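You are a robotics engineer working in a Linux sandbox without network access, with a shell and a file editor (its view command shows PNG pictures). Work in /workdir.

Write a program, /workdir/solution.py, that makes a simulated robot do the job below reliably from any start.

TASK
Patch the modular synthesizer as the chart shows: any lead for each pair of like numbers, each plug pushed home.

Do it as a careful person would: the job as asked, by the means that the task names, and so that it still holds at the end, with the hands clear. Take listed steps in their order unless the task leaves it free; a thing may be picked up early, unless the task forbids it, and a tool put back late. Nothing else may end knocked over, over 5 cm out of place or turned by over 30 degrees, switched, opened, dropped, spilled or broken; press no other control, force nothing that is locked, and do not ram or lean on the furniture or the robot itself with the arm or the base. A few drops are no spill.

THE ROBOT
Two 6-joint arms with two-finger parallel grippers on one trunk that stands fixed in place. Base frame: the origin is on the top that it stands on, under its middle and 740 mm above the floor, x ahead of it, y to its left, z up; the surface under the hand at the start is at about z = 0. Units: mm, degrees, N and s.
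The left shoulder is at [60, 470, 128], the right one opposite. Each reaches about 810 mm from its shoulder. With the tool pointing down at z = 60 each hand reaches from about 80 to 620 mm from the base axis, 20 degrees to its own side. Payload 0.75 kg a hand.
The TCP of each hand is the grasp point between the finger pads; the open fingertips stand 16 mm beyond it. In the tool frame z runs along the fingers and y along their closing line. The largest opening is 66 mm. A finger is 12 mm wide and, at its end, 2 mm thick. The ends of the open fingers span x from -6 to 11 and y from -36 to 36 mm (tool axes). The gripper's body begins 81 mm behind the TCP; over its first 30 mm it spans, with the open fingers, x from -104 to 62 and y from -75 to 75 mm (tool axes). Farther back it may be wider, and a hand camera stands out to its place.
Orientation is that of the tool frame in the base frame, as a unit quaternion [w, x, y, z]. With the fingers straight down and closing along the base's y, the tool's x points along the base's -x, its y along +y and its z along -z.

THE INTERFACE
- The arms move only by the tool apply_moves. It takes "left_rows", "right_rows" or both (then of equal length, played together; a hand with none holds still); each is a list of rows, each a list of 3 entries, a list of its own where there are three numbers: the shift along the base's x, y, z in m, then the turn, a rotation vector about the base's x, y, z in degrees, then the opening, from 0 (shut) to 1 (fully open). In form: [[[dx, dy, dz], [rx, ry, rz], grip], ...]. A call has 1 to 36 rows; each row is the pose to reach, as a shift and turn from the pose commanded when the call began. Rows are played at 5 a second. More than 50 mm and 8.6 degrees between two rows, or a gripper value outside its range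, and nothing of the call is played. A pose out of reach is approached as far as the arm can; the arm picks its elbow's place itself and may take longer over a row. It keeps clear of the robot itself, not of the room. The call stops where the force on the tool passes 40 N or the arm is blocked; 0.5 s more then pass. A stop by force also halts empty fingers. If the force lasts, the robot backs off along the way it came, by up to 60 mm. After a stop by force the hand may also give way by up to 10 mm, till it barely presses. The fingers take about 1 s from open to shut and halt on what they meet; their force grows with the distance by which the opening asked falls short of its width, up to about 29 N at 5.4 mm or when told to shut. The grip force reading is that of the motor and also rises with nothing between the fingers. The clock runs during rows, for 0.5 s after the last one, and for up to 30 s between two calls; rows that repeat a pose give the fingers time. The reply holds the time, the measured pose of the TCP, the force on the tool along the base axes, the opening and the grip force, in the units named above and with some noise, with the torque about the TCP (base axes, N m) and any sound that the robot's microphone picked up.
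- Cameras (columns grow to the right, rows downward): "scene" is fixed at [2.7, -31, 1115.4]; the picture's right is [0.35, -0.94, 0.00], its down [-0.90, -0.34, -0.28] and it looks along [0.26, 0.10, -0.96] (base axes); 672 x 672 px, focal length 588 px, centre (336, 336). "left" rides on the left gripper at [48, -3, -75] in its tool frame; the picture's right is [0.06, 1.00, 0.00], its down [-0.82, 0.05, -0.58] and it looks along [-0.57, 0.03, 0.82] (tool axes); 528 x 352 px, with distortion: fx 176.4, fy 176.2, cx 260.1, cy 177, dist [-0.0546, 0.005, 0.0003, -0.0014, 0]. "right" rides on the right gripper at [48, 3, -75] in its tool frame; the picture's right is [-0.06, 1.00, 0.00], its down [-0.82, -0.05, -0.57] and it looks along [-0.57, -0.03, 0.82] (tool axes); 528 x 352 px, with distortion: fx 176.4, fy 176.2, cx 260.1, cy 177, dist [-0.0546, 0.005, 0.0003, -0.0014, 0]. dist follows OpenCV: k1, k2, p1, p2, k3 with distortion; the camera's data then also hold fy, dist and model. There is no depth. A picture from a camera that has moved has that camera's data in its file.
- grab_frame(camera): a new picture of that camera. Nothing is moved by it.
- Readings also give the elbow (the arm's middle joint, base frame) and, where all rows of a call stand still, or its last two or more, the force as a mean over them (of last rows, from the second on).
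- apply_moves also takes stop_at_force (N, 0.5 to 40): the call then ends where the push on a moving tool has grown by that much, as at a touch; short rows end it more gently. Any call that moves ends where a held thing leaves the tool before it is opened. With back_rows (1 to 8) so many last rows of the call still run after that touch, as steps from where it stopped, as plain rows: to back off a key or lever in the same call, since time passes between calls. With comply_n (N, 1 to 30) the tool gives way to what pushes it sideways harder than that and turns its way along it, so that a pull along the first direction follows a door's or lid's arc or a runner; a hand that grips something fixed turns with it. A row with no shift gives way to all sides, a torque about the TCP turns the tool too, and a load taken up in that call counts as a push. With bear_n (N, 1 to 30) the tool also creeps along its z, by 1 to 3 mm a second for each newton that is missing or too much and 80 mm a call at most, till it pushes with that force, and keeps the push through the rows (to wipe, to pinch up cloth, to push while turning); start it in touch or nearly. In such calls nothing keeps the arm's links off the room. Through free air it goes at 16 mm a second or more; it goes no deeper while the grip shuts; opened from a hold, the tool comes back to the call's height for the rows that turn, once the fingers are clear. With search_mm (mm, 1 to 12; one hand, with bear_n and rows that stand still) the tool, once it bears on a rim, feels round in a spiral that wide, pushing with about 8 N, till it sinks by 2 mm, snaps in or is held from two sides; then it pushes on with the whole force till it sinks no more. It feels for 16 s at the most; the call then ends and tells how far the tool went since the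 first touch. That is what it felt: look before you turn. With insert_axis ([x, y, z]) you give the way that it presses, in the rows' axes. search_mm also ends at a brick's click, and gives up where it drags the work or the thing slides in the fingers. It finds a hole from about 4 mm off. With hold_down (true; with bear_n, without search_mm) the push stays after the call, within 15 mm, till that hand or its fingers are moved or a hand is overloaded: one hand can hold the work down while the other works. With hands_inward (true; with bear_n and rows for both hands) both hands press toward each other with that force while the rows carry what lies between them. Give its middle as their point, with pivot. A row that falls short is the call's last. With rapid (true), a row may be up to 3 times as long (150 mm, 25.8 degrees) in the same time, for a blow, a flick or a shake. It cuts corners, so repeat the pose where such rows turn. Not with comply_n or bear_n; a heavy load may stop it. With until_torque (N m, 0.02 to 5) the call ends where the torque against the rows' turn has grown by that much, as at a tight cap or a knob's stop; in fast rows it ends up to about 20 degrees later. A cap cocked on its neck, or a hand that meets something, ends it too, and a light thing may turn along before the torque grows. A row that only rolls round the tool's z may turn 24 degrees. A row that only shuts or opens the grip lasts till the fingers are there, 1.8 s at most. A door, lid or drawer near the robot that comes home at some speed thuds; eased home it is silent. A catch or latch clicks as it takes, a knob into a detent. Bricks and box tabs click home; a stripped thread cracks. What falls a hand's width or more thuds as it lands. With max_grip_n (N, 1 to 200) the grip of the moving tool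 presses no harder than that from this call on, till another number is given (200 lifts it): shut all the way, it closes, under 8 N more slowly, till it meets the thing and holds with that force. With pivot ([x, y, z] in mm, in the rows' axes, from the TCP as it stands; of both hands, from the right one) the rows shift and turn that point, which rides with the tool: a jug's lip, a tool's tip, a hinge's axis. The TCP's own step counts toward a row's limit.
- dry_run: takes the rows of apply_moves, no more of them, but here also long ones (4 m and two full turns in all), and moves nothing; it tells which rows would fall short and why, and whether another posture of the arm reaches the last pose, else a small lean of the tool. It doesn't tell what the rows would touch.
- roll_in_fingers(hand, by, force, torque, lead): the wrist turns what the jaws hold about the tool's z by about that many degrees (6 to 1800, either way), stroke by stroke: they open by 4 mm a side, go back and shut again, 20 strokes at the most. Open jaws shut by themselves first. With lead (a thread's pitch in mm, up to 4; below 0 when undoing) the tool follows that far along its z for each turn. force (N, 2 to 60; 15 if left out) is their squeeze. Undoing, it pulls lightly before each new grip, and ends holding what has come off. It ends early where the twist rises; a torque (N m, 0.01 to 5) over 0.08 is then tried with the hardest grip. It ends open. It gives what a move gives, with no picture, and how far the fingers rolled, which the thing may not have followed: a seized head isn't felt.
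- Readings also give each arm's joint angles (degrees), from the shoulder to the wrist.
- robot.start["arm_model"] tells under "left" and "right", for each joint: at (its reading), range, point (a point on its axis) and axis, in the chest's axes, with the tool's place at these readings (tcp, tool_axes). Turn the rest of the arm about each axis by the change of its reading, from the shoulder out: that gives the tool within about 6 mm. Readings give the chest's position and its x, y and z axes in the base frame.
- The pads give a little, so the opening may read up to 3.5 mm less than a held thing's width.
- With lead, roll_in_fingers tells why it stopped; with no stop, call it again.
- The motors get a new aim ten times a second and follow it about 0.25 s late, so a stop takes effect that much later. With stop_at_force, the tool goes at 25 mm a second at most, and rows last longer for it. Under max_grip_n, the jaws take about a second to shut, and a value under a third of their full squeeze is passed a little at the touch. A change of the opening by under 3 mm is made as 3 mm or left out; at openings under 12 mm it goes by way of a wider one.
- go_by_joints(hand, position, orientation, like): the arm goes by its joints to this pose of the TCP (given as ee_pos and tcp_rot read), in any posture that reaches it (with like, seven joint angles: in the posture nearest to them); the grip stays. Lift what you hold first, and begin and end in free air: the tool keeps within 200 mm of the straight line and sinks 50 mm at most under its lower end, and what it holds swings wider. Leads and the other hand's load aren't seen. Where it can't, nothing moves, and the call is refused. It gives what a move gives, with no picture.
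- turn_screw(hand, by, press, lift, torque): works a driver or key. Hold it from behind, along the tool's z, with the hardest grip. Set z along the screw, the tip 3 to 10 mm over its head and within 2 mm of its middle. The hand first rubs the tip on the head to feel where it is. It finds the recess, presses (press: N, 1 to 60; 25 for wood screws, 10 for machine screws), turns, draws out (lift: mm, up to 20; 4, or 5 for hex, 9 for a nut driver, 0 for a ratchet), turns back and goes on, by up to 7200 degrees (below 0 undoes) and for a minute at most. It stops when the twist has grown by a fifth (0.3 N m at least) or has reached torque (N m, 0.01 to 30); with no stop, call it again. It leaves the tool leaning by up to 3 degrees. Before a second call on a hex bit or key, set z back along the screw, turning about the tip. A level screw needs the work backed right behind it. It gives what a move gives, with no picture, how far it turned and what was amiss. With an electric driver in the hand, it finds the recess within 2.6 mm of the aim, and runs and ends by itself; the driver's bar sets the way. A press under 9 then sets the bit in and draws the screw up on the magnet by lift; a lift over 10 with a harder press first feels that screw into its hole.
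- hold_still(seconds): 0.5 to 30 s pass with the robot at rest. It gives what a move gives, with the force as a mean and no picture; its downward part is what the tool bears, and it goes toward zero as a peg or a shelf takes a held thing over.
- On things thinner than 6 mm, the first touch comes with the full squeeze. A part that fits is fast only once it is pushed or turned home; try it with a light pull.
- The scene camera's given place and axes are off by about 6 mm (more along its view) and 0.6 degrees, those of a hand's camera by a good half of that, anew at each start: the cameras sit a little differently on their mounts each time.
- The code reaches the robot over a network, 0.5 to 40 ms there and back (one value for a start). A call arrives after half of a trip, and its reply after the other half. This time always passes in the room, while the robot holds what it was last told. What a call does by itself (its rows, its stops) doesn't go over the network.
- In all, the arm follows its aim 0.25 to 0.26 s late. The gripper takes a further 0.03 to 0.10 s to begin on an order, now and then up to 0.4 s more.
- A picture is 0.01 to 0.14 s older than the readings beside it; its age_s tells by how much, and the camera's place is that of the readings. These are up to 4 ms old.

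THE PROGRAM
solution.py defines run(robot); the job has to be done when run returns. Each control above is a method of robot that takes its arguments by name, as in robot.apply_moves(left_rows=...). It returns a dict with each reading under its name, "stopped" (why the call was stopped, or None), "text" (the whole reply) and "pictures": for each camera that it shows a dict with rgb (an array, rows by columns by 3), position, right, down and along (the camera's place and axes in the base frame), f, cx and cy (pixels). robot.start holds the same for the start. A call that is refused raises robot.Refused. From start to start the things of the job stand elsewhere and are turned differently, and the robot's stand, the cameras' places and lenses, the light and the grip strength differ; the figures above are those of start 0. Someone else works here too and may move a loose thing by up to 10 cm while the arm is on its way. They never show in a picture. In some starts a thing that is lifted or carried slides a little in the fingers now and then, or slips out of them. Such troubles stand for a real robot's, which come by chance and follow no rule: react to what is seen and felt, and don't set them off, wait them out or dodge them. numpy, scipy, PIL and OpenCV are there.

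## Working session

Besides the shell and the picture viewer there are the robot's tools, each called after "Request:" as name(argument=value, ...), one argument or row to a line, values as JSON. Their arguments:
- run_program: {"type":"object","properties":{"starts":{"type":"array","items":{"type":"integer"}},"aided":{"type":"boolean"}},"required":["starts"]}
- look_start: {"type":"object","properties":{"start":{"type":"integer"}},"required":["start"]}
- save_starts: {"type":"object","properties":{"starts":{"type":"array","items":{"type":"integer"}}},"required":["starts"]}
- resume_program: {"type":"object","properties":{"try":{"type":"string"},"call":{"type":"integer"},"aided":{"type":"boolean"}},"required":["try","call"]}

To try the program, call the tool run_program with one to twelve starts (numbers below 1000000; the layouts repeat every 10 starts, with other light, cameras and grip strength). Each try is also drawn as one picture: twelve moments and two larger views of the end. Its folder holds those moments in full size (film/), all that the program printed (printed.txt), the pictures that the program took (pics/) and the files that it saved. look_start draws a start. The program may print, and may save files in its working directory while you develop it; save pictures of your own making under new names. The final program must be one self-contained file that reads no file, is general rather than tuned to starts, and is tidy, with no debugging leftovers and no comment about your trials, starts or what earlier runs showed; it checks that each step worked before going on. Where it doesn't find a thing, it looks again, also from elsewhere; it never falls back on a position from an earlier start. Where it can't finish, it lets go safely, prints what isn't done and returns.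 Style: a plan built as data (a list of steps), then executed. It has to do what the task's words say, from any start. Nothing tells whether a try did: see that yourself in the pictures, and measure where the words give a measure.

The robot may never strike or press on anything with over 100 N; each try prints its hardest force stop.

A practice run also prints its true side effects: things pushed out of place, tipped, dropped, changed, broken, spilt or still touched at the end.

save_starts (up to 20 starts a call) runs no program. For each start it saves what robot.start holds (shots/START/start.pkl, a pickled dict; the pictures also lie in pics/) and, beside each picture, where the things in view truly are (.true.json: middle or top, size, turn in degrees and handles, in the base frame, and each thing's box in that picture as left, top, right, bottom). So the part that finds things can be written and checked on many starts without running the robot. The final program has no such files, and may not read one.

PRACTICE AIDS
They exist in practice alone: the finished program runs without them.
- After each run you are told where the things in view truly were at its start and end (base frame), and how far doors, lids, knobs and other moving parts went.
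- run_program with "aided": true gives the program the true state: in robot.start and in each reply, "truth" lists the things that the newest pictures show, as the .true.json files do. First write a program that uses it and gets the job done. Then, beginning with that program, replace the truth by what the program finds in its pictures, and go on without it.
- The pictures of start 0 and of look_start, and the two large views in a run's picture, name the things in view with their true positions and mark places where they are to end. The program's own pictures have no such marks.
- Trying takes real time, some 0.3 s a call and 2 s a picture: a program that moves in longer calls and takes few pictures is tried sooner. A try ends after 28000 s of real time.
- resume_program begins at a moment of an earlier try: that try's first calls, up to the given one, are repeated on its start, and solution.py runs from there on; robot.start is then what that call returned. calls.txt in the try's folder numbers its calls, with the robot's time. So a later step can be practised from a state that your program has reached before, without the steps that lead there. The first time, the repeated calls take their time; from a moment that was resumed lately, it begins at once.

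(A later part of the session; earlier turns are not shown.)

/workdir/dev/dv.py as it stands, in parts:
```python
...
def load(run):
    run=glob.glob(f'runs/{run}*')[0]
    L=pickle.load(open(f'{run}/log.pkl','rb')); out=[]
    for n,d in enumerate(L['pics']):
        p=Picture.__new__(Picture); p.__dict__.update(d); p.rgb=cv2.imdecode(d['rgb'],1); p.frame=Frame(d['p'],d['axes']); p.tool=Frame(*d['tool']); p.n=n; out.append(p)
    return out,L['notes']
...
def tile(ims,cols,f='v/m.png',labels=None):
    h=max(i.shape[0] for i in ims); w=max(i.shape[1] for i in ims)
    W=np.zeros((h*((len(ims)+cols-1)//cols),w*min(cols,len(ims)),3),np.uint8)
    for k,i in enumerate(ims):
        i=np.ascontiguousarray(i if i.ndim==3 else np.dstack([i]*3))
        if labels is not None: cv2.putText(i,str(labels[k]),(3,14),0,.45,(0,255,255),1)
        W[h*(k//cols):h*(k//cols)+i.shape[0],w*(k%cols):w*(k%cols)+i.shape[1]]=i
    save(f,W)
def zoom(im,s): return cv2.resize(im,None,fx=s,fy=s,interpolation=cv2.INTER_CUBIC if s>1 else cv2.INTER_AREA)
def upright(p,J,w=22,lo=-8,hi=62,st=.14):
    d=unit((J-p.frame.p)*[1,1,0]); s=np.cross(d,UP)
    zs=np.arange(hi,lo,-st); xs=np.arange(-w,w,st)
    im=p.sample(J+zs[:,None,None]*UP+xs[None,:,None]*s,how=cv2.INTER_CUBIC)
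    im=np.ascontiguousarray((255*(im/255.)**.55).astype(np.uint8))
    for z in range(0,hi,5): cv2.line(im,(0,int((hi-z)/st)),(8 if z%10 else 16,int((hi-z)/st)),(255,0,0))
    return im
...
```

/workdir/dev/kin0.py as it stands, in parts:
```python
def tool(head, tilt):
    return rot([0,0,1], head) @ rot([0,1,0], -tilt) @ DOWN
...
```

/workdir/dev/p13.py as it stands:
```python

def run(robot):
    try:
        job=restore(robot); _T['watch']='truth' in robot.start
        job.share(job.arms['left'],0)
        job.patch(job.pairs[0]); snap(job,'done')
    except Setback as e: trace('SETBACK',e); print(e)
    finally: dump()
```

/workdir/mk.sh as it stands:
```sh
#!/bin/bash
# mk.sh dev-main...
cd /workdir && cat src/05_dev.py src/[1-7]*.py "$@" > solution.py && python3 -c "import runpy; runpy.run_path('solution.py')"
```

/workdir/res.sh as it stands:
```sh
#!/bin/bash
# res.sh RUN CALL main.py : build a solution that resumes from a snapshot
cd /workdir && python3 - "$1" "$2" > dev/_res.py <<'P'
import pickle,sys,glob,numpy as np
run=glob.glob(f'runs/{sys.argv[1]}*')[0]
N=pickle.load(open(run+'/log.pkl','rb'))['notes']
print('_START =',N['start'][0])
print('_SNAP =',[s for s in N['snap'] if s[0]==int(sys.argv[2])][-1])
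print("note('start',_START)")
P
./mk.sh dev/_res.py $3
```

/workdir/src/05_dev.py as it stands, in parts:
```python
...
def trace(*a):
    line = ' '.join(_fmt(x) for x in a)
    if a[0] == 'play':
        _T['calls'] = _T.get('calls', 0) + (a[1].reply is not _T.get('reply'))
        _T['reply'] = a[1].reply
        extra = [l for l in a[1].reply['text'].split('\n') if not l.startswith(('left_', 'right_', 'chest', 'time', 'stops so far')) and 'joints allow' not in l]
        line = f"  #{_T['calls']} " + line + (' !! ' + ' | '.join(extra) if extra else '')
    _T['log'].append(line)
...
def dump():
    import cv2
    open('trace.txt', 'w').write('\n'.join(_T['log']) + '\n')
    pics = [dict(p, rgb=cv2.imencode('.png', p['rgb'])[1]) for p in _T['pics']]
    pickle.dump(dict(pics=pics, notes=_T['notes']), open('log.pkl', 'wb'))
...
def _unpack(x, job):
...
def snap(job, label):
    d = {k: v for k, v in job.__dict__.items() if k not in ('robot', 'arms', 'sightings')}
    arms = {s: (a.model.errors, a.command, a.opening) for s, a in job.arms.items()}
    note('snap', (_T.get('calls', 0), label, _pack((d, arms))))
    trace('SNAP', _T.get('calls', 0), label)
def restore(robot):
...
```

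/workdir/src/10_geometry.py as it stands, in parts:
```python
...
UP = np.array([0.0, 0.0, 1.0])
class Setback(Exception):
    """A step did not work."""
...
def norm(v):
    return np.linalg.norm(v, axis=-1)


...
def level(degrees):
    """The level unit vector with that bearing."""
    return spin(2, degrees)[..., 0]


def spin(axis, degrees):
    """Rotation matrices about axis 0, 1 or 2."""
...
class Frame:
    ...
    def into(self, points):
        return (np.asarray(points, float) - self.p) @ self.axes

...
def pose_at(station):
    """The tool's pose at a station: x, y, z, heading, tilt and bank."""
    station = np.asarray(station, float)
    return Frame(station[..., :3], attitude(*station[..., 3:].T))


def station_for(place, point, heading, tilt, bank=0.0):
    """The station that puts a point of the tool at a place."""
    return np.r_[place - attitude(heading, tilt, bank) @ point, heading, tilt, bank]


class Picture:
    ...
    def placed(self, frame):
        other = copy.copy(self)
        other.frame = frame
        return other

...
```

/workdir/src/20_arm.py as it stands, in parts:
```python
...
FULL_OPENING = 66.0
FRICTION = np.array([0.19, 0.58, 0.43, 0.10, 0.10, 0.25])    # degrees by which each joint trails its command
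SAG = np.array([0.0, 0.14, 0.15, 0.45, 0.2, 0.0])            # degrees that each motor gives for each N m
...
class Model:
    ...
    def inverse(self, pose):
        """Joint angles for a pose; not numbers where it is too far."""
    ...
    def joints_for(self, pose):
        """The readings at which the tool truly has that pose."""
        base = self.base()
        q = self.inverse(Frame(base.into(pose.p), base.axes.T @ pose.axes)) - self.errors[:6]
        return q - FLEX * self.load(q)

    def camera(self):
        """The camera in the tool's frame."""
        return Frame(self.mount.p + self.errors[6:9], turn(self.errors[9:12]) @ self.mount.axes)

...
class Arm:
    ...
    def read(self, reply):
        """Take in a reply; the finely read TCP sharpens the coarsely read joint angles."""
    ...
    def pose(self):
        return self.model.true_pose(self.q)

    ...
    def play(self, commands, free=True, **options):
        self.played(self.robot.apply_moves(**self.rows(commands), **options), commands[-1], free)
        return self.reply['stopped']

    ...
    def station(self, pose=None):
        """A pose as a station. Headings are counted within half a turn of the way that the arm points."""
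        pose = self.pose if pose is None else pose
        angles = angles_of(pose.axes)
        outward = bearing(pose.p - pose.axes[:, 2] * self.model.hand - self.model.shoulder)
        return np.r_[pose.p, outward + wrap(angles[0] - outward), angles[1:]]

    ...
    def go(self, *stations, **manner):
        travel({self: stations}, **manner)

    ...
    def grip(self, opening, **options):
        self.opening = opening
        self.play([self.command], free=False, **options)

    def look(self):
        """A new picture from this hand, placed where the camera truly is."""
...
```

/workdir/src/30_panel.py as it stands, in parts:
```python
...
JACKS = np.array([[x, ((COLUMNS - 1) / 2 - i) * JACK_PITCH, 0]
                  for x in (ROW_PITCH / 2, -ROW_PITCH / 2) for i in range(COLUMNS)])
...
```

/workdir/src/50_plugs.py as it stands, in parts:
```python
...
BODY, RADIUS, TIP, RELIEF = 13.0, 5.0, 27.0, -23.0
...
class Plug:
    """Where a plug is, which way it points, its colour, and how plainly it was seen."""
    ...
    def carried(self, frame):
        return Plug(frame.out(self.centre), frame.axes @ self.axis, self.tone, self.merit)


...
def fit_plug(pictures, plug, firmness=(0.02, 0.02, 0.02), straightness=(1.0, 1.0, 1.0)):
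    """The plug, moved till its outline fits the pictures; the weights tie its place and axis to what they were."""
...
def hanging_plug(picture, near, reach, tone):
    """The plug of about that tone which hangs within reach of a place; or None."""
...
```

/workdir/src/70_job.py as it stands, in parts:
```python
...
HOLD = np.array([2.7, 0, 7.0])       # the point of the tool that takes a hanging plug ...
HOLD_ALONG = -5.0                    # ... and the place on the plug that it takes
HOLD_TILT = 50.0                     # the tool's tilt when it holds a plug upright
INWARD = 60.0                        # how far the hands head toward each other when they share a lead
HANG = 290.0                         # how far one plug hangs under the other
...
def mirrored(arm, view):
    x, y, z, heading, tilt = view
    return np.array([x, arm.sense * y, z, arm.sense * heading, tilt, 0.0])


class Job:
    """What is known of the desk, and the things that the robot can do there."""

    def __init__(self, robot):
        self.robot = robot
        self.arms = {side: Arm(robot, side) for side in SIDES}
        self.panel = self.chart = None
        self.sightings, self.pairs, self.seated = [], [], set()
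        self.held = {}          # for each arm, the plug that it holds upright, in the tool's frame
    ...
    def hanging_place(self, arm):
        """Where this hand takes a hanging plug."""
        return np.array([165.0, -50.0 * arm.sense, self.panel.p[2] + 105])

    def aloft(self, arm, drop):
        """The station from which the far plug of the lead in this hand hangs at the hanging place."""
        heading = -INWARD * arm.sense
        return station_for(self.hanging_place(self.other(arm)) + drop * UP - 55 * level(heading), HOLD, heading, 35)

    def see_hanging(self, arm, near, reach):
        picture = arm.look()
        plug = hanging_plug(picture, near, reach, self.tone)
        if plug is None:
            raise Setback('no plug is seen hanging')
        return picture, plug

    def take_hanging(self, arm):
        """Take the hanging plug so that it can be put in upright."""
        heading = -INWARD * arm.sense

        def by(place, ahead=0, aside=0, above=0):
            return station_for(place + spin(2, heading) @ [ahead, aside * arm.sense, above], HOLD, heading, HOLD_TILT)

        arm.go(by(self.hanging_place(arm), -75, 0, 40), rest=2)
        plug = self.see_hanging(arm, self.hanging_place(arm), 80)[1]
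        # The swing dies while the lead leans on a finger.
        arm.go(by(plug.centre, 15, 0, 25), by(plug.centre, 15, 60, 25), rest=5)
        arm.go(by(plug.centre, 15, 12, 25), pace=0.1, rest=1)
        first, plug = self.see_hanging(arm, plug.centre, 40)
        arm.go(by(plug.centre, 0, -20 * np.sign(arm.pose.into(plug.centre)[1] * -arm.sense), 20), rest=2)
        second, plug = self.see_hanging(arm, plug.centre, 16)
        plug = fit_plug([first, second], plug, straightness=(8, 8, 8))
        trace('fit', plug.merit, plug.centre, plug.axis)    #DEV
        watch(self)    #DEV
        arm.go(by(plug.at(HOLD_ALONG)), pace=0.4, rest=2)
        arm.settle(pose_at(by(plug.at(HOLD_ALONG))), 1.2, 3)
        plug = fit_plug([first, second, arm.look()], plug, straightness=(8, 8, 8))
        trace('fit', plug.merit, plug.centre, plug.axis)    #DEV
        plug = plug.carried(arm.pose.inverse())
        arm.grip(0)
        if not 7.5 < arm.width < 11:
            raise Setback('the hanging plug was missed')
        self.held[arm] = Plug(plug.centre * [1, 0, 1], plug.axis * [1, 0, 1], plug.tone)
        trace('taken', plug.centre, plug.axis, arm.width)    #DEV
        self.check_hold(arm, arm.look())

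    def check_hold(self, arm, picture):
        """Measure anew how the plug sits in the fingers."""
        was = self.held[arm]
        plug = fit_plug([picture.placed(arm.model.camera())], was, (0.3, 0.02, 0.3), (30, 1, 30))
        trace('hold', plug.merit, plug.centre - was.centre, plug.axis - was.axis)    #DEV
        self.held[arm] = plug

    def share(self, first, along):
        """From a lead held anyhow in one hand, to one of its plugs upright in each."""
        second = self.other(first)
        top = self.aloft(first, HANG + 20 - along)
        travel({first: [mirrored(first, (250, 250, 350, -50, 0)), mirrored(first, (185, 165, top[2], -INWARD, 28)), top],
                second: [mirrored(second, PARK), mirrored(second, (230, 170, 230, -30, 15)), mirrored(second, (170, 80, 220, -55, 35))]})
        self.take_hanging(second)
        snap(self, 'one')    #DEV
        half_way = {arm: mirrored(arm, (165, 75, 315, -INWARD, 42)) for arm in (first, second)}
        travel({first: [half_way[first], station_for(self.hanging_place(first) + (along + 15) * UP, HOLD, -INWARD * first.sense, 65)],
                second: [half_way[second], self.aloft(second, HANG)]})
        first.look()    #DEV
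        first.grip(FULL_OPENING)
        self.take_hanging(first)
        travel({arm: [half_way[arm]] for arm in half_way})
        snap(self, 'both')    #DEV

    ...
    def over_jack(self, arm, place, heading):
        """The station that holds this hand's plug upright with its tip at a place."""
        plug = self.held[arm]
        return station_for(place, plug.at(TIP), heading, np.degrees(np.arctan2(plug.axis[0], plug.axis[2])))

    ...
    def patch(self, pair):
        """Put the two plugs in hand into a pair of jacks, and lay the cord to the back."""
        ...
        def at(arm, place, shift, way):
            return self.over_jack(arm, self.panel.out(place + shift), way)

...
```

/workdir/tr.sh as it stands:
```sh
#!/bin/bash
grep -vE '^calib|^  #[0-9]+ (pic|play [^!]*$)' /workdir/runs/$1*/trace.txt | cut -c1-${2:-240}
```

View /workdir/v/m.png

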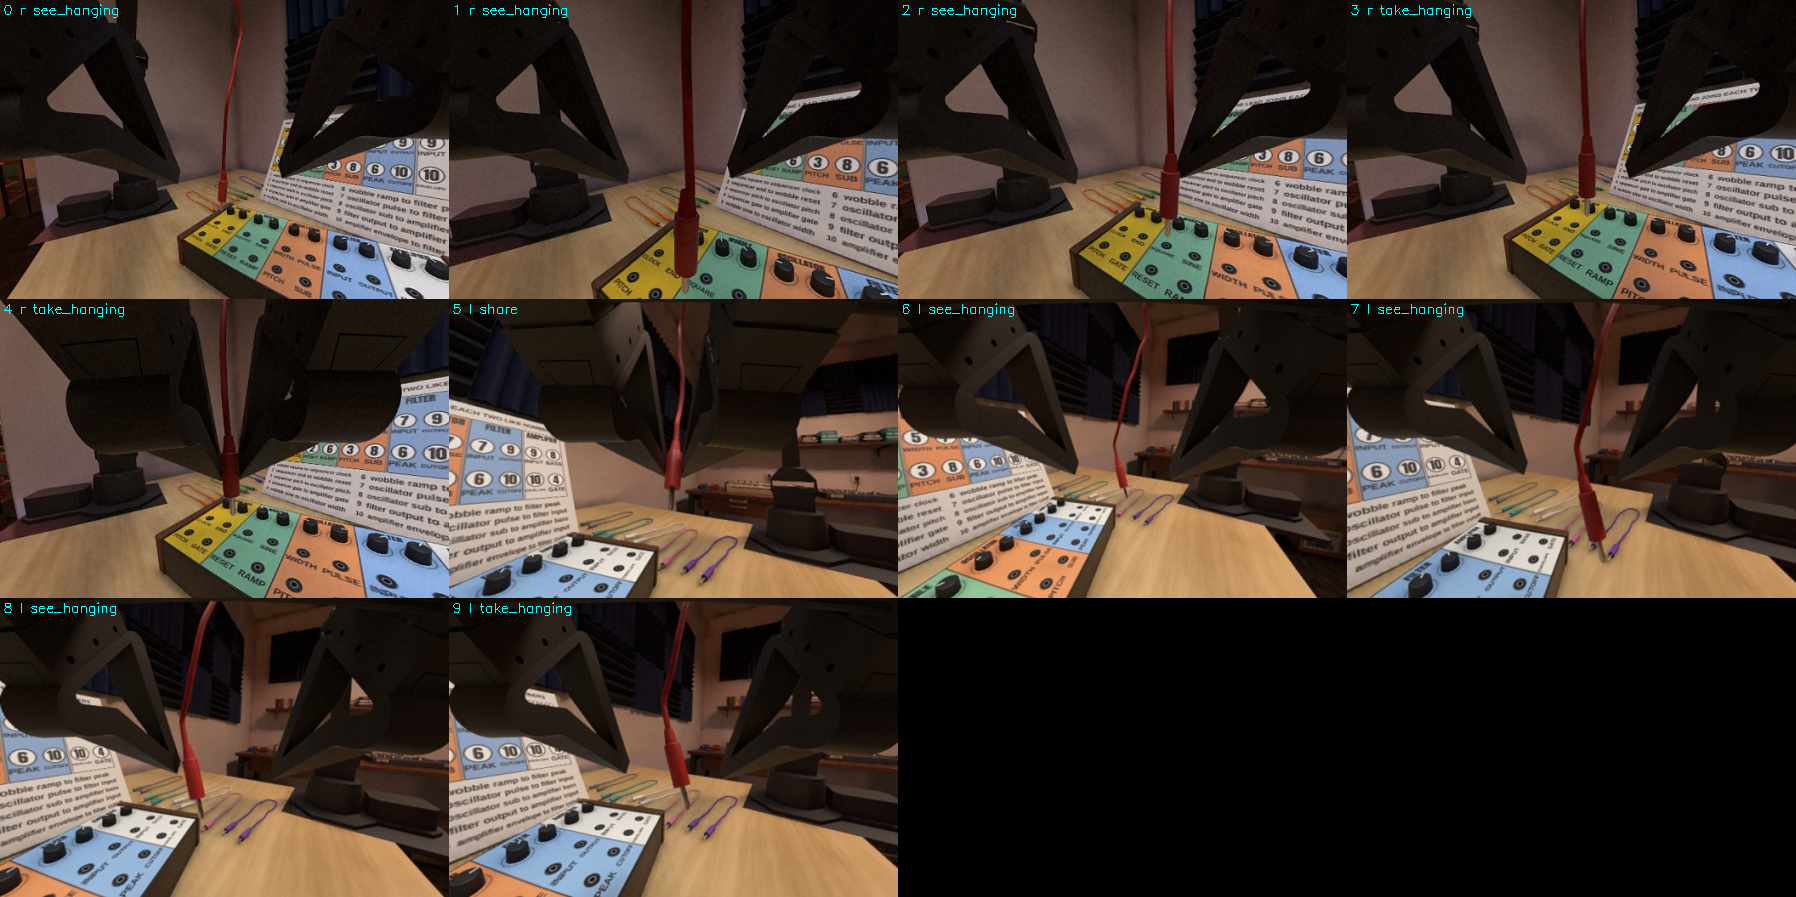

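```bash
cd /workdir && ls runs/021*/film; cat > dev/t20.py <<'E'
import sys; sys.path.insert(0,'dev')
from dv import *
P,N=load('021')
tone=np.array([2.48,.71,.59])
for i,c in ((1,[160,35,152]),(2,[160,35,152]),(3,[160,35,152]),(6,[173,-65,153]),(7,[173,-65,153]),(8,[173,-65,153]),(9,[173,-65,153])):
    f=hanging_plug(P[i],np.array(c,float),20,tone); print(i,f.centre,f.axis,round(f.merit,2),'cam',P[i].frame.p,'tool',P[i].tool.into(f.centre),P[i].q)
print([_unpack(s[2],type('J',(),{'arms':{'left':'l','right':'r'}}))[1] for s in N['snap']])
E
python3 dev/t20.py
```

```text
00_88s.png
01_97s.png
02_97s.png
03_105s.png
04_111s.png
05_119s.png
06_119s.png
07_125s.png
08_132s.png
09_141s.png
10_141s.png
11_141s.png
1 [165.91  45.67 149.34] [ 0.01  0.11 -0.99] 0.65 cam [132.76  -4.28 196.95] tool [43.28 -0.02  2.67] [ 84.8   12.74  96.29 -40.1   28.49  51.2 ]
2 [162.98  37.58 149.72] [ 0.02  0.09 -1.  ] 0.7 cam [ 98.56 -21.03 184.95] tool [ 19.25 -22.7   12.43] [ 89.68  10.24 102.3  -48.8   29.09  62.6 ]
3 [165.34  31.32 150.51] [-0.    0.05 -1.  ] 0.83 cam [111.94 -42.05 175.32] tool [ 6.29 -5.71 11.24] [ 87.51   7.48 108.08 -51.2   25.69  64.5 ]
6 [177.82 -64.27 154.71] [-0.24 -0.15 -0.96] 0.8 cam [ 75.99  94.02 210.58] tool [-29.7    5.    98.85] [ 89.49  -4.17 114.22 -39.9   33.71  63.7 ]
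7 [170.9  -59.12 155.38] [-0.27 -0.1  -0.96] 0.71 cam [137.41  17.91 201.5 ] tool [ 32.43 -14.03  13.51] [ 80.49  10.28  97.8  -31.5   29.1   50.3 ]
8 [168.47 -60.29 155.72] [-0.17 -0.14 -0.97] 0.77 cam [ 97.75  12.08 186.54] tool [11.29 20.53 14.89] [ 86.18  11.62  98.89 -39.5   30.69  61.9 ]
9 [170.75 -59.24 155.87] [-0.26 -0.12 -0.96] 0.77 cam [123.12  18.57 174.97] tool [ 6.23 -2.38  1.9 ] [ 82.59  11.76 101.01 -39.1   27.21  59.6 ]Traceback (most recent call last):
  File "/workdir/dev/t20.py", line 7, in <module>
    print([_unpack(s[2],type('J',(),{'arms':{'left':'l','right':'r'}}))[1] for s in N['snap']])
           ^^^^^^^
NameError: name '_unpack' is not defined
```

View /workdir/runs/021_start0/film.png

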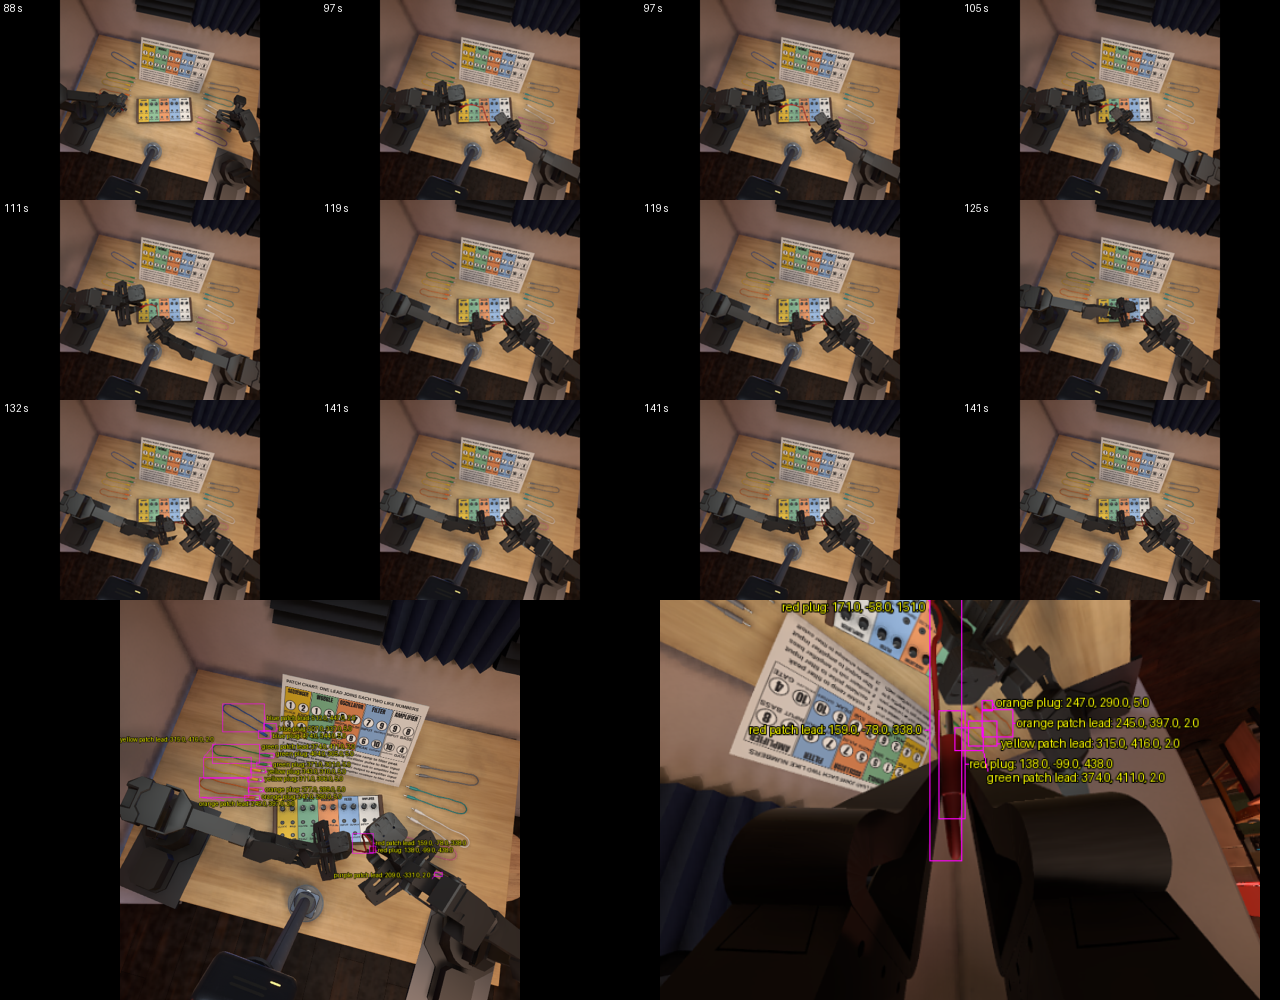

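```bash
cd /workdir && python3 - <<'E'
s=open('src/70_job.py').read()
a=s.index('    def see_hanging'); b=s.index('    def share')
s=s[:a]+'''    def take_hanging(self, arm):
        """Take the hanging plug so that it can be put in upright."""
        heading = -INWARD * arm.sense

        def by(place, ahead=0, aside=0, above=0, tilt=HOLD_TILT):
            return station_for(place + spin(2, heading) @ [ahead, aside * arm.sense, above], HOLD, heading, tilt)

        def see(near, reach):
            seen = hanging_plug(arm.look(), near, reach, self.tone)
            if seen is None:
                raise Setback('no plug is seen hanging')
            return seen

        arm.go(by(self.hanging_place(arm), -75, 0, 40), rest=2)
        plug = see(self.hanging_place(arm), 80)
        arm.go(by(plug.at(HOLD_ALONG), -5), rest=2)
        plug = see(plug.centre, 40)
        for _ in range(8):
            lean = np.degrees(np.arctan2(plug.axis @ level(heading), -plug.axis[2]))
            arm.go(by(plug.at(HOLD_ALONG), tilt=HOLD_TILT + lean), rest=3)
            plug, before = see(plug.centre, 30), plug
            in_hand = plug.carried(arm.pose.inverse())
            trace('servo', in_hand.at(HOLD_ALONG) - HOLD, slant(in_hand), plug.centre - before.centre)    #DEV
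            if norm(plug.centre - before.centre) > 8:
                # The swing dies while the lead leans on a finger.
                arm.go(by(plug.centre, 15, 0, 25), by(plug.centre, 15, 55, 25), rest=5)
                arm.go(by(plug.centre, 15, 12, 25), pace=0.1)
            elif norm(plug.centre - before.centre) < 3 and norm((in_hand.at(HOLD_ALONG) - HOLD) * [1, 0.4, 1]) < 2.5:
                break
        arm.grip(0)
        if not 6 < arm.width < 11:
            raise Setback('the hanging plug was missed')
        self.held[arm] = Plug(in_hand.centre * [1, 0, 1], in_hand.axis * [1, 0, 1], plug.tone)
        self.check_hold(arm, arm.look())

    def check_hold(self, arm, picture):
        """Measure anew how the plug sits in the fingers."""
        was = self.held[arm]
        plug = fit_plug([picture.placed(arm.model.camera())], was, (0.3, 0.02, 0.3), (20, 1, 20))
        trace('hold', plug.merit, plug.at(HOLD_ALONG) - HOLD, slant(plug), plug.axis[1], arm.width)    #DEV
        self.held[arm] = plug

'''+s[b:]
s=s.replace('''class Job:''','''def slant(plug):
    """The angle between a plug, given in the tool's frame, and the fingers."""
    return np.degrees(np.arctan2(plug.axis[0], plug.axis[2]))


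class Job:''')
s=s.replace("heading, np.degrees(np.arctan2(plug.axis[0], plug.axis[2])))","heading, slant(plug))")
s=s.replace("HOLD_TILT = 50.0","HOLD_TILT = 52.0")
open('src/70_job.py','w').write(s)
E
./res.sh 019 61 dev/p13.py
```

```text
(no output)
```

Request:
resume_program(
  try="018_start0",
  call=61,
  aided=true,
)

```text
start 0: the program ran to its end; ended at 103 s after 7 calls; force stops 0; side effects: wj red lead is still touched; wj red lead does not stay where it was left; picture: runs/022_start0/film.png
truly, at the start (base frame, mm): red patch lead middle [206.0, 391.0, 4.0]; red plug middle [173.0, 282.0, 5.0], turned 168.0 degrees; red plug middle [206.0, 285.0, 5.0], turned 167.0 degrees; orange patch lead middle [245.0, 397.0, 2.0]; orange plug middle [247.0, 290.0, 5.0], turned 39.0 degrees; orange plug middle [277.0, 289.0, 5.0], turned -178.0 degrees; yellow patch lead middle [315.0, 416.0, 2.0]; yellow plug middle [311.0, 306.0, 5.0], turned 21.0 degrees; yellow plug middle [343.0, 310.0, 5.0], turned 36.0 degrees; green patch lead middle [374.0, 411.0, 2.0]; green plug middle [371.0, 301.0, 5.0], turned 160.0 degrees; green plug middle [404.0, 305.0, 5.0], turned 172.0 degrees; blue patch lead middle [512.0, 447.0, 2.0]; blue plug middle [474.0, 344.0, 5.0], turned 74.0 degrees; blue plug middle [507.0, 337.0, 5.0], turned 14.0 degrees; purple patch lead middle [209.0, -331.0, 2.0]
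truly, at the end (base frame, mm): red patch lead middle [169.0, 32.0, 339.0]; red plug middle [136.0, 90.0, 463.0], turned 103.0 degrees; red plug middle [155.0, 7.0, 150.0], turned -61.0 degrees; orange patch lead middle [245.0, 397.0, 2.0]; orange plug middle [247.0, 290.0, 5.0], turned 149.0 degrees; orange plug middle [277.0, 289.0, 5.0], turned 152.0 degrees; yellow patch lead middle [315.0, 416.0, 2.0]; yellow plug middle [311.0, 306.0, 5.0], turned 21.0 degrees; yellow plug middle [343.0, 310.0, 5.0], turned 36.0 degrees; green patch lead middle [374.0, 411.0, 2.0]; green plug middle [371.0, 301.0, 5.0], turned 160.0 degrees; green plug middle [404.0, 305.0, 5.0], turned 172.0 degrees; blue patch lead middle [512.0, 447.0, 2.0]; blue plug middle [474.0, 344.0, 5.0], turned 74.0 degrees; blue plug middle [507.0, 337.0, 5.0], turned 14.0 degrees; purple patch lead middle [209.0, -331.0, 2.0]
no plug is seen hanging
```

```bash
cd /workdir && ./tr.sh 022
```

```text
hanging 0.72 0.72 [-10.76, 6.47, -7.33]
hanging 0.59 0.60 [-11.06, -39.48, -7.66]
hanging 0.25 0.27 [39.48, 17.31, 27.47]
SETBACK no plug is seen hanging
```

```bash
cd /workdir && cat > dev/p14.py <<'E'

def run(robot):
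    try:
        job=restore(robot)
        first=job.arms['left']; second=job.arms['right']
        def w(label,n=8):
            out=[]
            for i in range(n):
                r=robot.hold_still(seconds=0.85)
                out.append(min([t['centre'] for t in r['truth'] if 'red plug' in t['name']],key=lambda c:c[2]))
            trace(label,' '.join(f'{c[0]:.0f},{c[1]:.0f}' for c in out),out[-1][2]); return np.mean(out,0)
        try: r=robot.dry_run(left_rows=[[[0,0,0.001],[0,0,0],0]]); trace(list(r.keys()),r.get('time'))
        except Exception as e: trace(e)
        top = job.aloft(first, HANG + 20)
        first.go(mirrored(first, (240, 240, 280, -50, 0)))
        first.go(mirrored(first, (240, 235, 400, -55, 15)),pace=0.4); w('up')
        first.go(mirrored(first, (185, 165, top[2], -INWARD, 28)), top,calm=True); c=w('over')+[1,5,3]
        arm=second; heading=60
        def by(place, ahead=0, aside=0, above=0, tilt=HOLD_TILT):
            return station_for(place + spin(2, heading) @ [ahead, aside * arm.sense, above], HOLD, heading, tilt)
        arm.go(mirrored(second, (230, 170, 230, -30, 15)), mirrored(second, (170, 80, 220, -55, 35)),by(c,-75,0,40))
        first.go(mirrored(first, (185, 165, top[2], -INWARD, 28)),calm=True); first.go(top); c=w('jerk')+[1,5,3]
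        arm.go(by(c, 15, 0, 25), by(c, 15, 55, 25), rest=5); w('lean',4)
        arm.go(by(c, 15, 12, 25), pace=0.1); w('calmed')
        arm.go(by(c,-75,0,40)); first.go(mirrored(first, (185, 165, top[2], -INWARD, 28)),calm=True); first.go(top); c=w('jerk')+[1,5,3]
        arm.go(by(c, 15, 0, 50)); arm.grip(0); trace(arm.width); w('pinched',2); arm.grip(66); w('freed')
    except Setback as e: trace('SETBACK',e); print(e)
    finally: dump()
E
./res.sh 019 61 dev/p14.py
```

```text
(no output)
```

Request:
resume_program(
  try="018_start0",
  call=61,
  aided=true,
)

```text
start 0: the program ran to its end; ended at 194 s after 69 calls; force stops 0; side effects: wj red lead is still touched; picture: runs/023_start0/film.png
truly, at the start (base frame, mm): red patch lead middle [206.0, 391.0, 4.0]; red plug middle [173.0, 282.0, 5.0], turned 168.0 degrees; red plug middle [206.0, 285.0, 5.0], turned 167.0 degrees; orange patch lead middle [245.0, 397.0, 2.0]; orange plug middle [247.0, 290.0, 5.0], turned 39.0 degrees; orange plug middle [277.0, 289.0, 5.0], turned -178.0 degrees; yellow patch lead middle [315.0, 416.0, 2.0]; yellow plug middle [311.0, 306.0, 5.0], turned 21.0 degrees; yellow plug middle [343.0, 310.0, 5.0], turned 36.0 degrees; green patch lead middle [374.0, 411.0, 2.0]; green plug middle [371.0, 301.0, 5.0], turned 160.0 degrees; green plug middle [404.0, 305.0, 5.0], turned 172.0 degrees; blue patch lead middle [512.0, 447.0, 2.0]; blue plug middle [474.0, 344.0, 5.0], turned 74.0 degrees; blue plug middle [507.0, 337.0, 5.0], turned 14.0 degrees; purple patch lead middle [209.0, -331.0, 2.0]
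truly, at the end (base frame, mm): red patch lead middle [174.0, 45.0, 336.0]; red plug middle [136.0, 94.0, 461.0], turned 105.0 degrees; red plug middle [166.0, 34.0, 145.0], turned -63.0 degrees; orange patch lead middle [245.0, 397.0, 2.0]; orange plug middle [247.0, 290.0, 5.0], turned 149.0 degrees; orange plug middle [277.0, 289.0, 5.0], turned 152.0 degrees; yellow patch lead middle [315.0, 416.0, 2.0]; yellow plug middle [311.0, 306.0, 5.0], turned 21.0 degrees; yellow plug middle [343.0, 310.0, 5.0], turned 36.0 degrees; green patch lead middle [374.0, 411.0, 2.0]; green plug middle [371.0, 301.0, 5.0], turned 160.0 degrees; green plug middle [404.0, 305.0, 5.0], turned 172.0 degrees; blue patch lead middle [512.0, 447.0, 2.0]; blue plug middle [474.0, 344.0, 5.0], turned 74.0 degrees; blue plug middle [507.0, 337.0, 5.0], turned 14.0 degrees; purple patch lead middle [209.0, -331.0, 2.0]
```

```bash
cd /workdir && ./tr.sh 023
```

```text
['stopped', 'text', 'every row is in reach', 'truth', 'pictures'] None
up 260,216 260,216 260,216 260,216 260,216 260,216 260,216 260,216 63.00
over 173,37 182,-1 175,-4 161,25 154,52 161,51 174,27 179,9 146.00
jerk 126,12 145,31 176,47 194,47 183,34 157,24 141,26 151,35 139.00
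lean 179,23 179,23 179,23 179,23 140.00
calmed 164,33 164,33 164,33 164,33 164,33 164,33 164,33 164,33 139.00
jerk 134,-4 146,26 171,56 190,60 189,39 169,19 147,16 143,30 146.00
0.00
pinched 158,21 158,21 146.00
freed 165,33 166,34 166,34 166,34 166,34 166,34 166,34 166,34 145.00
```

```bash
cd /workdir && python3 - <<'E'
s=open('src/70_job.py').read()
a=s.index('    def take_hanging'); b=s.index('    def check_hold')
s=s[:a]+'''    def close_in(self, arm):
        """Bring the open fingers round the hanging plug. Returns it in the tool's frame, or None if it is lost from sight."""
        heading = -INWARD * arm.sense

        def by(place, ahead=0, aside=0, above=0, tilt=HOLD_TILT):
            return station_for(place + spin(2, heading) @ [ahead, aside * arm.sense, above], HOLD, heading, tilt)

        arm.go(by(self.hanging_place(arm), -85, 0, 40), rest=2)
        plug = hanging_plug(arm.look(), self.hanging_place(arm), 80, self.tone)
        if plug is None:
            return None
        # The swing dies while the lead leans on a finger.
        middle = plug.centre + (self.hanging_place(arm) - plug.centre) * [0.5, 0.5, 0]
        arm.go(by(middle, 15, 0, 25), by(middle, 15, 55, 25), rest=4)
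        arm.go(by(middle, 10, 10, 22), by(middle, -10, 0, 15), pace=0.2, rest=2)
        plug = hanging_plug(arm.look(), middle, 46, self.tone)
        for _ in range(6):
            if plug is None:
                break
            lean = np.degrees(np.arctan2(plug.axis @ level(heading), -plug.axis[2]))
            arm.go(by(plug.at(HOLD_ALONG), tilt=HOLD_TILT + lean), rest=2)
            plug, before = hanging_plug(arm.look(), plug.centre, 30, self.tone), plug
            if plug and norm(plug.centre - before.centre) < 4:
                in_hand = plug.carried(arm.pose.inverse())
                trace('servo', in_hand.at(HOLD_ALONG) - HOLD, slant(in_hand), plug.centre - before.centre)    #DEV
                if norm((in_hand.at(HOLD_ALONG) - HOLD) * [1, 0.4, 1]) < 2.5 and abs(slant(in_hand) - HOLD_TILT) < 5:
                    return in_hand
        return None

    def take_hanging(self, arm):
        """Take the hanging plug so that it can be put in upright."""
        for _ in range(3):
            plug = self.close_in(arm)
            if plug:
                arm.grip(0)
                if 6 < arm.width < 11:
                    self.held[arm] = Plug(plug.centre * [1, 0, 1], plug.axis * [1, 0, 1], plug.tone)
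                    self.check_hold(arm, arm.look())
                    return
                arm.grip(FULL_OPENING)
        raise Setback('the hanging plug was not caught')

'''+s[b:]
open('src/70_job.py','w').write(s)
E
./res.sh 019 61 dev/p13.py
```

```text
(no output)
```

Request:
resume_program(
  try="018_start0",
  call=61,
  aided=true,
)

```text
start 0: the program ran to its end; ended at 166 s after 72 calls; force stops 0; side effects: wj red lead is still touched; wj red lead is still touched; picture: runs/024_start0/film.png
truly, at the start (base frame, mm): red patch lead middle [206.0, 391.0, 4.0]; red plug middle [173.0, 282.0, 5.0], turned 168.0 degrees; red plug middle [206.0, 285.0, 5.0], turned 167.0 degrees; orange patch lead middle [245.0, 397.0, 2.0]; orange plug middle [247.0, 290.0, 5.0], turned 39.0 degrees; orange plug middle [277.0, 289.0, 5.0], turned -178.0 degrees; yellow patch lead middle [315.0, 416.0, 2.0]; yellow plug middle [311.0, 306.0, 5.0], turned 21.0 degrees; yellow plug middle [343.0, 310.0, 5.0], turned 36.0 degrees; green patch lead middle [374.0, 411.0, 2.0]; green plug middle [371.0, 301.0, 5.0], turned 160.0 degrees; green plug middle [404.0, 305.0, 5.0], turned 172.0 degrees; blue patch lead middle [512.0, 447.0, 2.0]; blue plug middle [474.0, 344.0, 5.0], turned 74.0 degrees; blue plug middle [507.0, 337.0, 5.0], turned 14.0 degrees; purple patch lead middle [209.0, -331.0, 2.0]
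truly, at the end (base frame, mm): red patch lead middle [323.0, 10.0, 117.0]; red plug middle [228.0, 64.0, 74.0], turned 60.0 degrees; red plug middle [330.0, -58.0, 139.0], turned -52.0 degrees; orange patch lead middle [245.0, 397.0, 2.0]; orange plug middle [247.0, 290.0, 5.0], turned 149.0 degrees; orange plug middle [277.0, 289.0, 5.0], turned 152.0 degrees; yellow patch lead middle [315.0, 416.0, 2.0]; yellow plug middle [311.0, 306.0, 5.0], turned 21.0 degrees; yellow plug middle [343.0, 310.0, 5.0], turned 36.0 degrees; green patch lead middle [374.0, 411.0, 2.0]; green plug middle [371.0, 301.0, 5.0], turned 160.0 degrees; green plug middle [404.0, 305.0, 5.0], turned 172.0 degrees; blue patch lead middle [512.0, 447.0, 2.0]; blue plug middle [474.0, 344.0, 5.0], turned 74.0 degrees; blue plug middle [507.0, 337.0, 5.0], turned 14.0 degrees; purple patch lead middle [209.0, -331.0, 2.0]
the plug does not find its jack
```

```bash
cd /workdir && ./tr.sh 024
```

```text
hanging 0.73 0.73 [-11.58, 11.48, -6.94]
hanging 0.78 0.80 [5.45, -25.82, 0.49]
hanging 0.80 0.81 [1.0, 0.91, 0.5]
servo [-4.46, -1.19, 1.14] 56.48 [1.0, 0.91, 0.5]
hanging 0.80 0.81 [-0.17, 0.09, -0.13]
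servo [-0.41, 0.3, 0.17] 54.22 [-0.17, 0.09, -0.13]
hold 0.68 [0.08, 0.13, -0.53] 54.05 0.02 9.10
SNAP 73 one
hanging 0.78 0.78 [14.36, -11.59, -1.97]
hanging 0.79 0.79 [0.71, -2.49, 0.68]
hanging 0.74 0.75 [-3.29, 4.38, -0.36]
hanging 0.74 0.74 [3.39, -4.09, 0.46]
hanging 0.75 0.76 [-0.09, -0.42, -0.59]
servo [-2.76, 0.03, 1.03] 49.99 [-0.09, -0.42, -0.59]
hanging 0.74 0.74 [-1.11, 1.08, 0.22]
servo [0.07, -0.74, -1.81] 51.68 [-1.11, 1.08, 0.22]
hold 0.72 [-0.61, -0.06, -1.22] 51.76 0.01 9.10
SNAP 92 both
hold 0.51 [-0.82, 0.03, -0.43] 51.85 0.01 9.10
settled left t=138.7 at [230.8, 65.1, 92.5, 17.5, 51.8, -0.1] F [-0.3, 5.5, 0.2] w 9.1 [0.2, -0.39, -0.47] [-0.09, 0.07, 0.15]
peck (0, 0) [0.84, -0.9, -1.78] [-1.0, -0.7, 5.4]
settled left t=142.6 at [231.9, 66.3, 93.1, 17.3, 51.6, -0.2] F [-0.2, -4.8, -1.8] w 9.1 [-0.65, 0.07, 0.13] [-0.22, 0.2, -0.05]
peck (2, 0) [2.02, -0.66, -2.02] [-0.2, 2.7, 5.4]
settled left t=147.5 at [227.9, 64.4, 93.7, 17.4, 51.7, -0.2] F [0.1, -1.1, 0.8] w 9.1 [-0.74, -0.67, 0.72] [-0.25, 0.08, 0.0]
peck (-2, 0) [-2.47, 0.69, -2.04] [-1.0, 0.0, 5.7]
settled left t=152.3 at [230.3, 67.7, 94.1, 17.4, 51.7, -0.2] F [0.9, 2.3, 1.0] w 9.1 [0.36, 0.11, 1.16] [-0.26, 0.04, -0.0]
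peck (0, 2) [0.66, 3.72, -2.17] [-0.7, -0.8, 9.1]
settled left t=157.2 at [231.2, 63.8, 92.8, 17.5, 51.8, -0.1] F [1.2, -3.8, -0.3] w 9.1 [0.09, 0.23, -0.15] [-0.07, 0.04, 0.08]
peck (0, -2) [0.72, -1.7, -2.09] [-1.1, 1.4, 4.6]
settled left t=162.1 at [234.3, 66.3, 93.7, 17.1, 51.8, 0.1] F [-0.5, -1.5, 0.6] w 9.1 [-0.14, -0.37, 0.71] [0.08, 0.12, -0.27]
peck (4, 0) [3.68, -0.38, -2.53] [-2.0, -1.5, 6.6]
settled left t=165.1 at [226.8, 64.6, 92.4, 17.5, 51.8, -0.2] F [0.5, 0.8, -3.2] w 9.1 [0.14, 0.25, -0.52] [-0.18, -0.01, 0.14]
peck (-4, 0) [-3.38, 0.23, -2.45] [-0.9, 1.4, 5.3]
SETBACK the plug does not find its jack
```

```bash
cd /workdir && python3 dev/dv.py 024 c 4 2.8 plug_in; python3 -c "
import sys; sys.path.insert(0,'dev')
from dv import *
P,N=load('024'); i=[p.n for p in P if p.who=='plug_in'][0]
a=cv2.imread('v/m.png')[...,::-1]; tile([zoom(P[i].rgb[::-1,::-1],1.6),cv2.imread(sorted(glob.glob('runs/024*/pics/*scene.png'))[-1])[60:620,:,::-1]],2,'v/n.png')"
```

```text
(no output)
```

View /workdir/v/m.png

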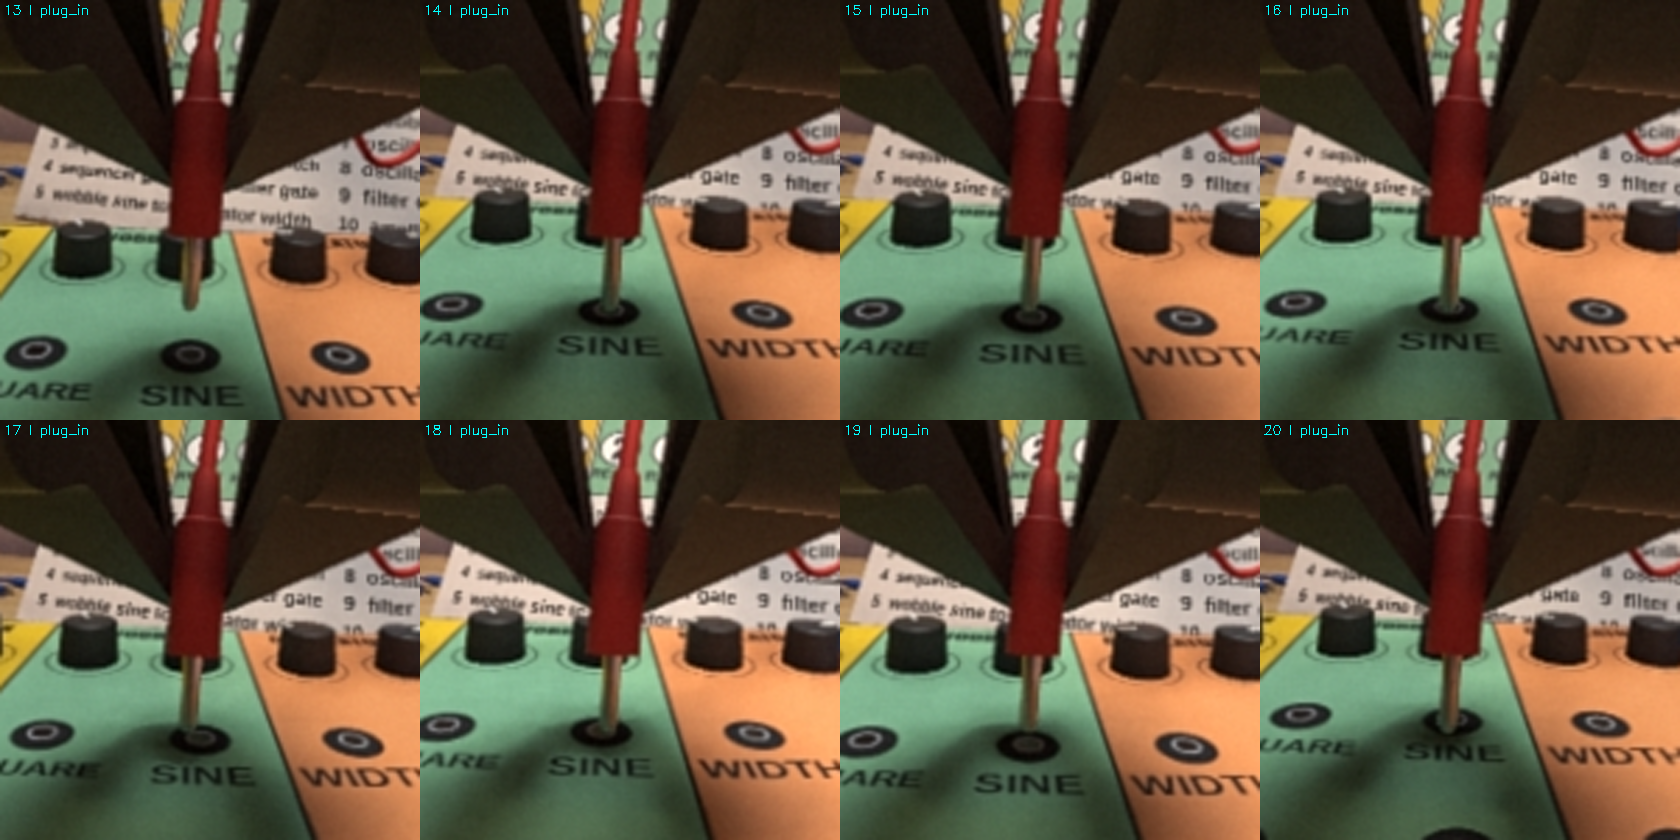

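View /workdir/v/n.png

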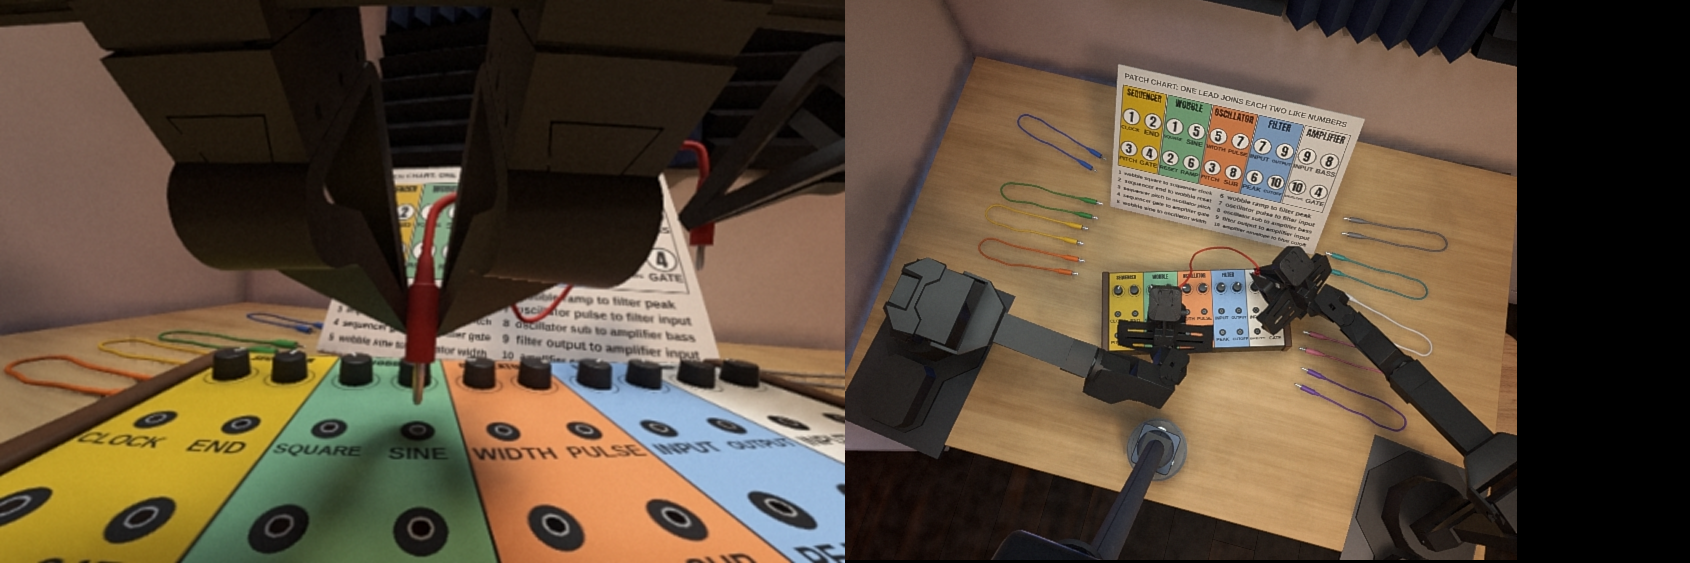

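```bash
cd /workdir && cat > dev/p15.py <<'E'

def run(robot):
    try:
        job=restore(robot); self=job
        pair=job.pairs[0]
        def plug_in(arm,jack,heading):
            snap(job,'over')
            place = self.panel.out(JACKS[jack]); tip=self.held[arm].at(TIP); R=spin(2,heading)
            def rel(): return (arm.pose.out(tip)-place)@R
            def truth(): return [t['centre'] for t in arm.reply['truth'] if 'red plug' in t['name']][0]
            trim=np.zeros(6)
            def stroke(shift,z):
                qs=[arm.model.joints_for(pose_at(self.over_jack(arm,place+R@np.r_[shift,h],heading))) for h in (10,3,z)]
                s=np.sign(qs[1]-qs[0])
                c=[qs[0]-2*s*FRICTION]*2+[qs[1]+s*FRICTION+trim]*2+[qs[2]+s*FRICTION+trim]*2
                arm.play([x-SAG*arm.model.load(x) for x in c],free=False)
                return qs[2]-arm.q
            arm.go(self.over_jack(arm, place + 14 * UP, heading), rest=2)
            for sh in ((0,0),(0,0),(0,0),(1,0),(-1,0),(0,1),(0,-1)):
                e=stroke(sh,3); trace('air',sh,rel(),e); trim+=e*(1 if not trim.any() else 0.5)
            for sh in ((0,0),(1,0),(-1,0),(-2,0),(2,0),(0,1),(0,-1),(-1,1),(-1,-1)):
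                stroke(sh,-6); trace('peck',sh,rel(),arm.force,truth())
            for sh in ((0,0),(2,1),(-3,-1),(0,3)):
                arm.go(self.over_jack(arm, place + R@np.r_[rel()[:2],8], heading),self.over_jack(arm, place + R@np.r_[sh,8], heading),self.over_jack(arm, place + R@np.r_[sh,1], heading), rest=2)
                t=arm.reply['time']; trace('from',rel())
                arm.play([arm.command]*3,free=False,bear_n=4,search_mm=4,insert_axis=[0,0,-1])
                trace('search',sh,arm.reply['time']-t,rel(),arm.force,truth())
                arm.play([arm.command]*2,free=False); trace('after',rel(),arm.force)
                arm.command=arm.q-SAG*arm.model.load(arm.q)
                arm.go(arm.station()+np.r_[16*UP,0,0,0],rest=2); trace('up',rel())
                self.check_hold(arm,arm.look())
            raise Setback('enough')
        job.plug_in=plug_in
        job.patch(pair)
    except Setback as e: trace('SETBACK',e); print(e)
    finally: dump()
E
./res.sh 024 92 dev/p15.py
```

```text
(no output)
```

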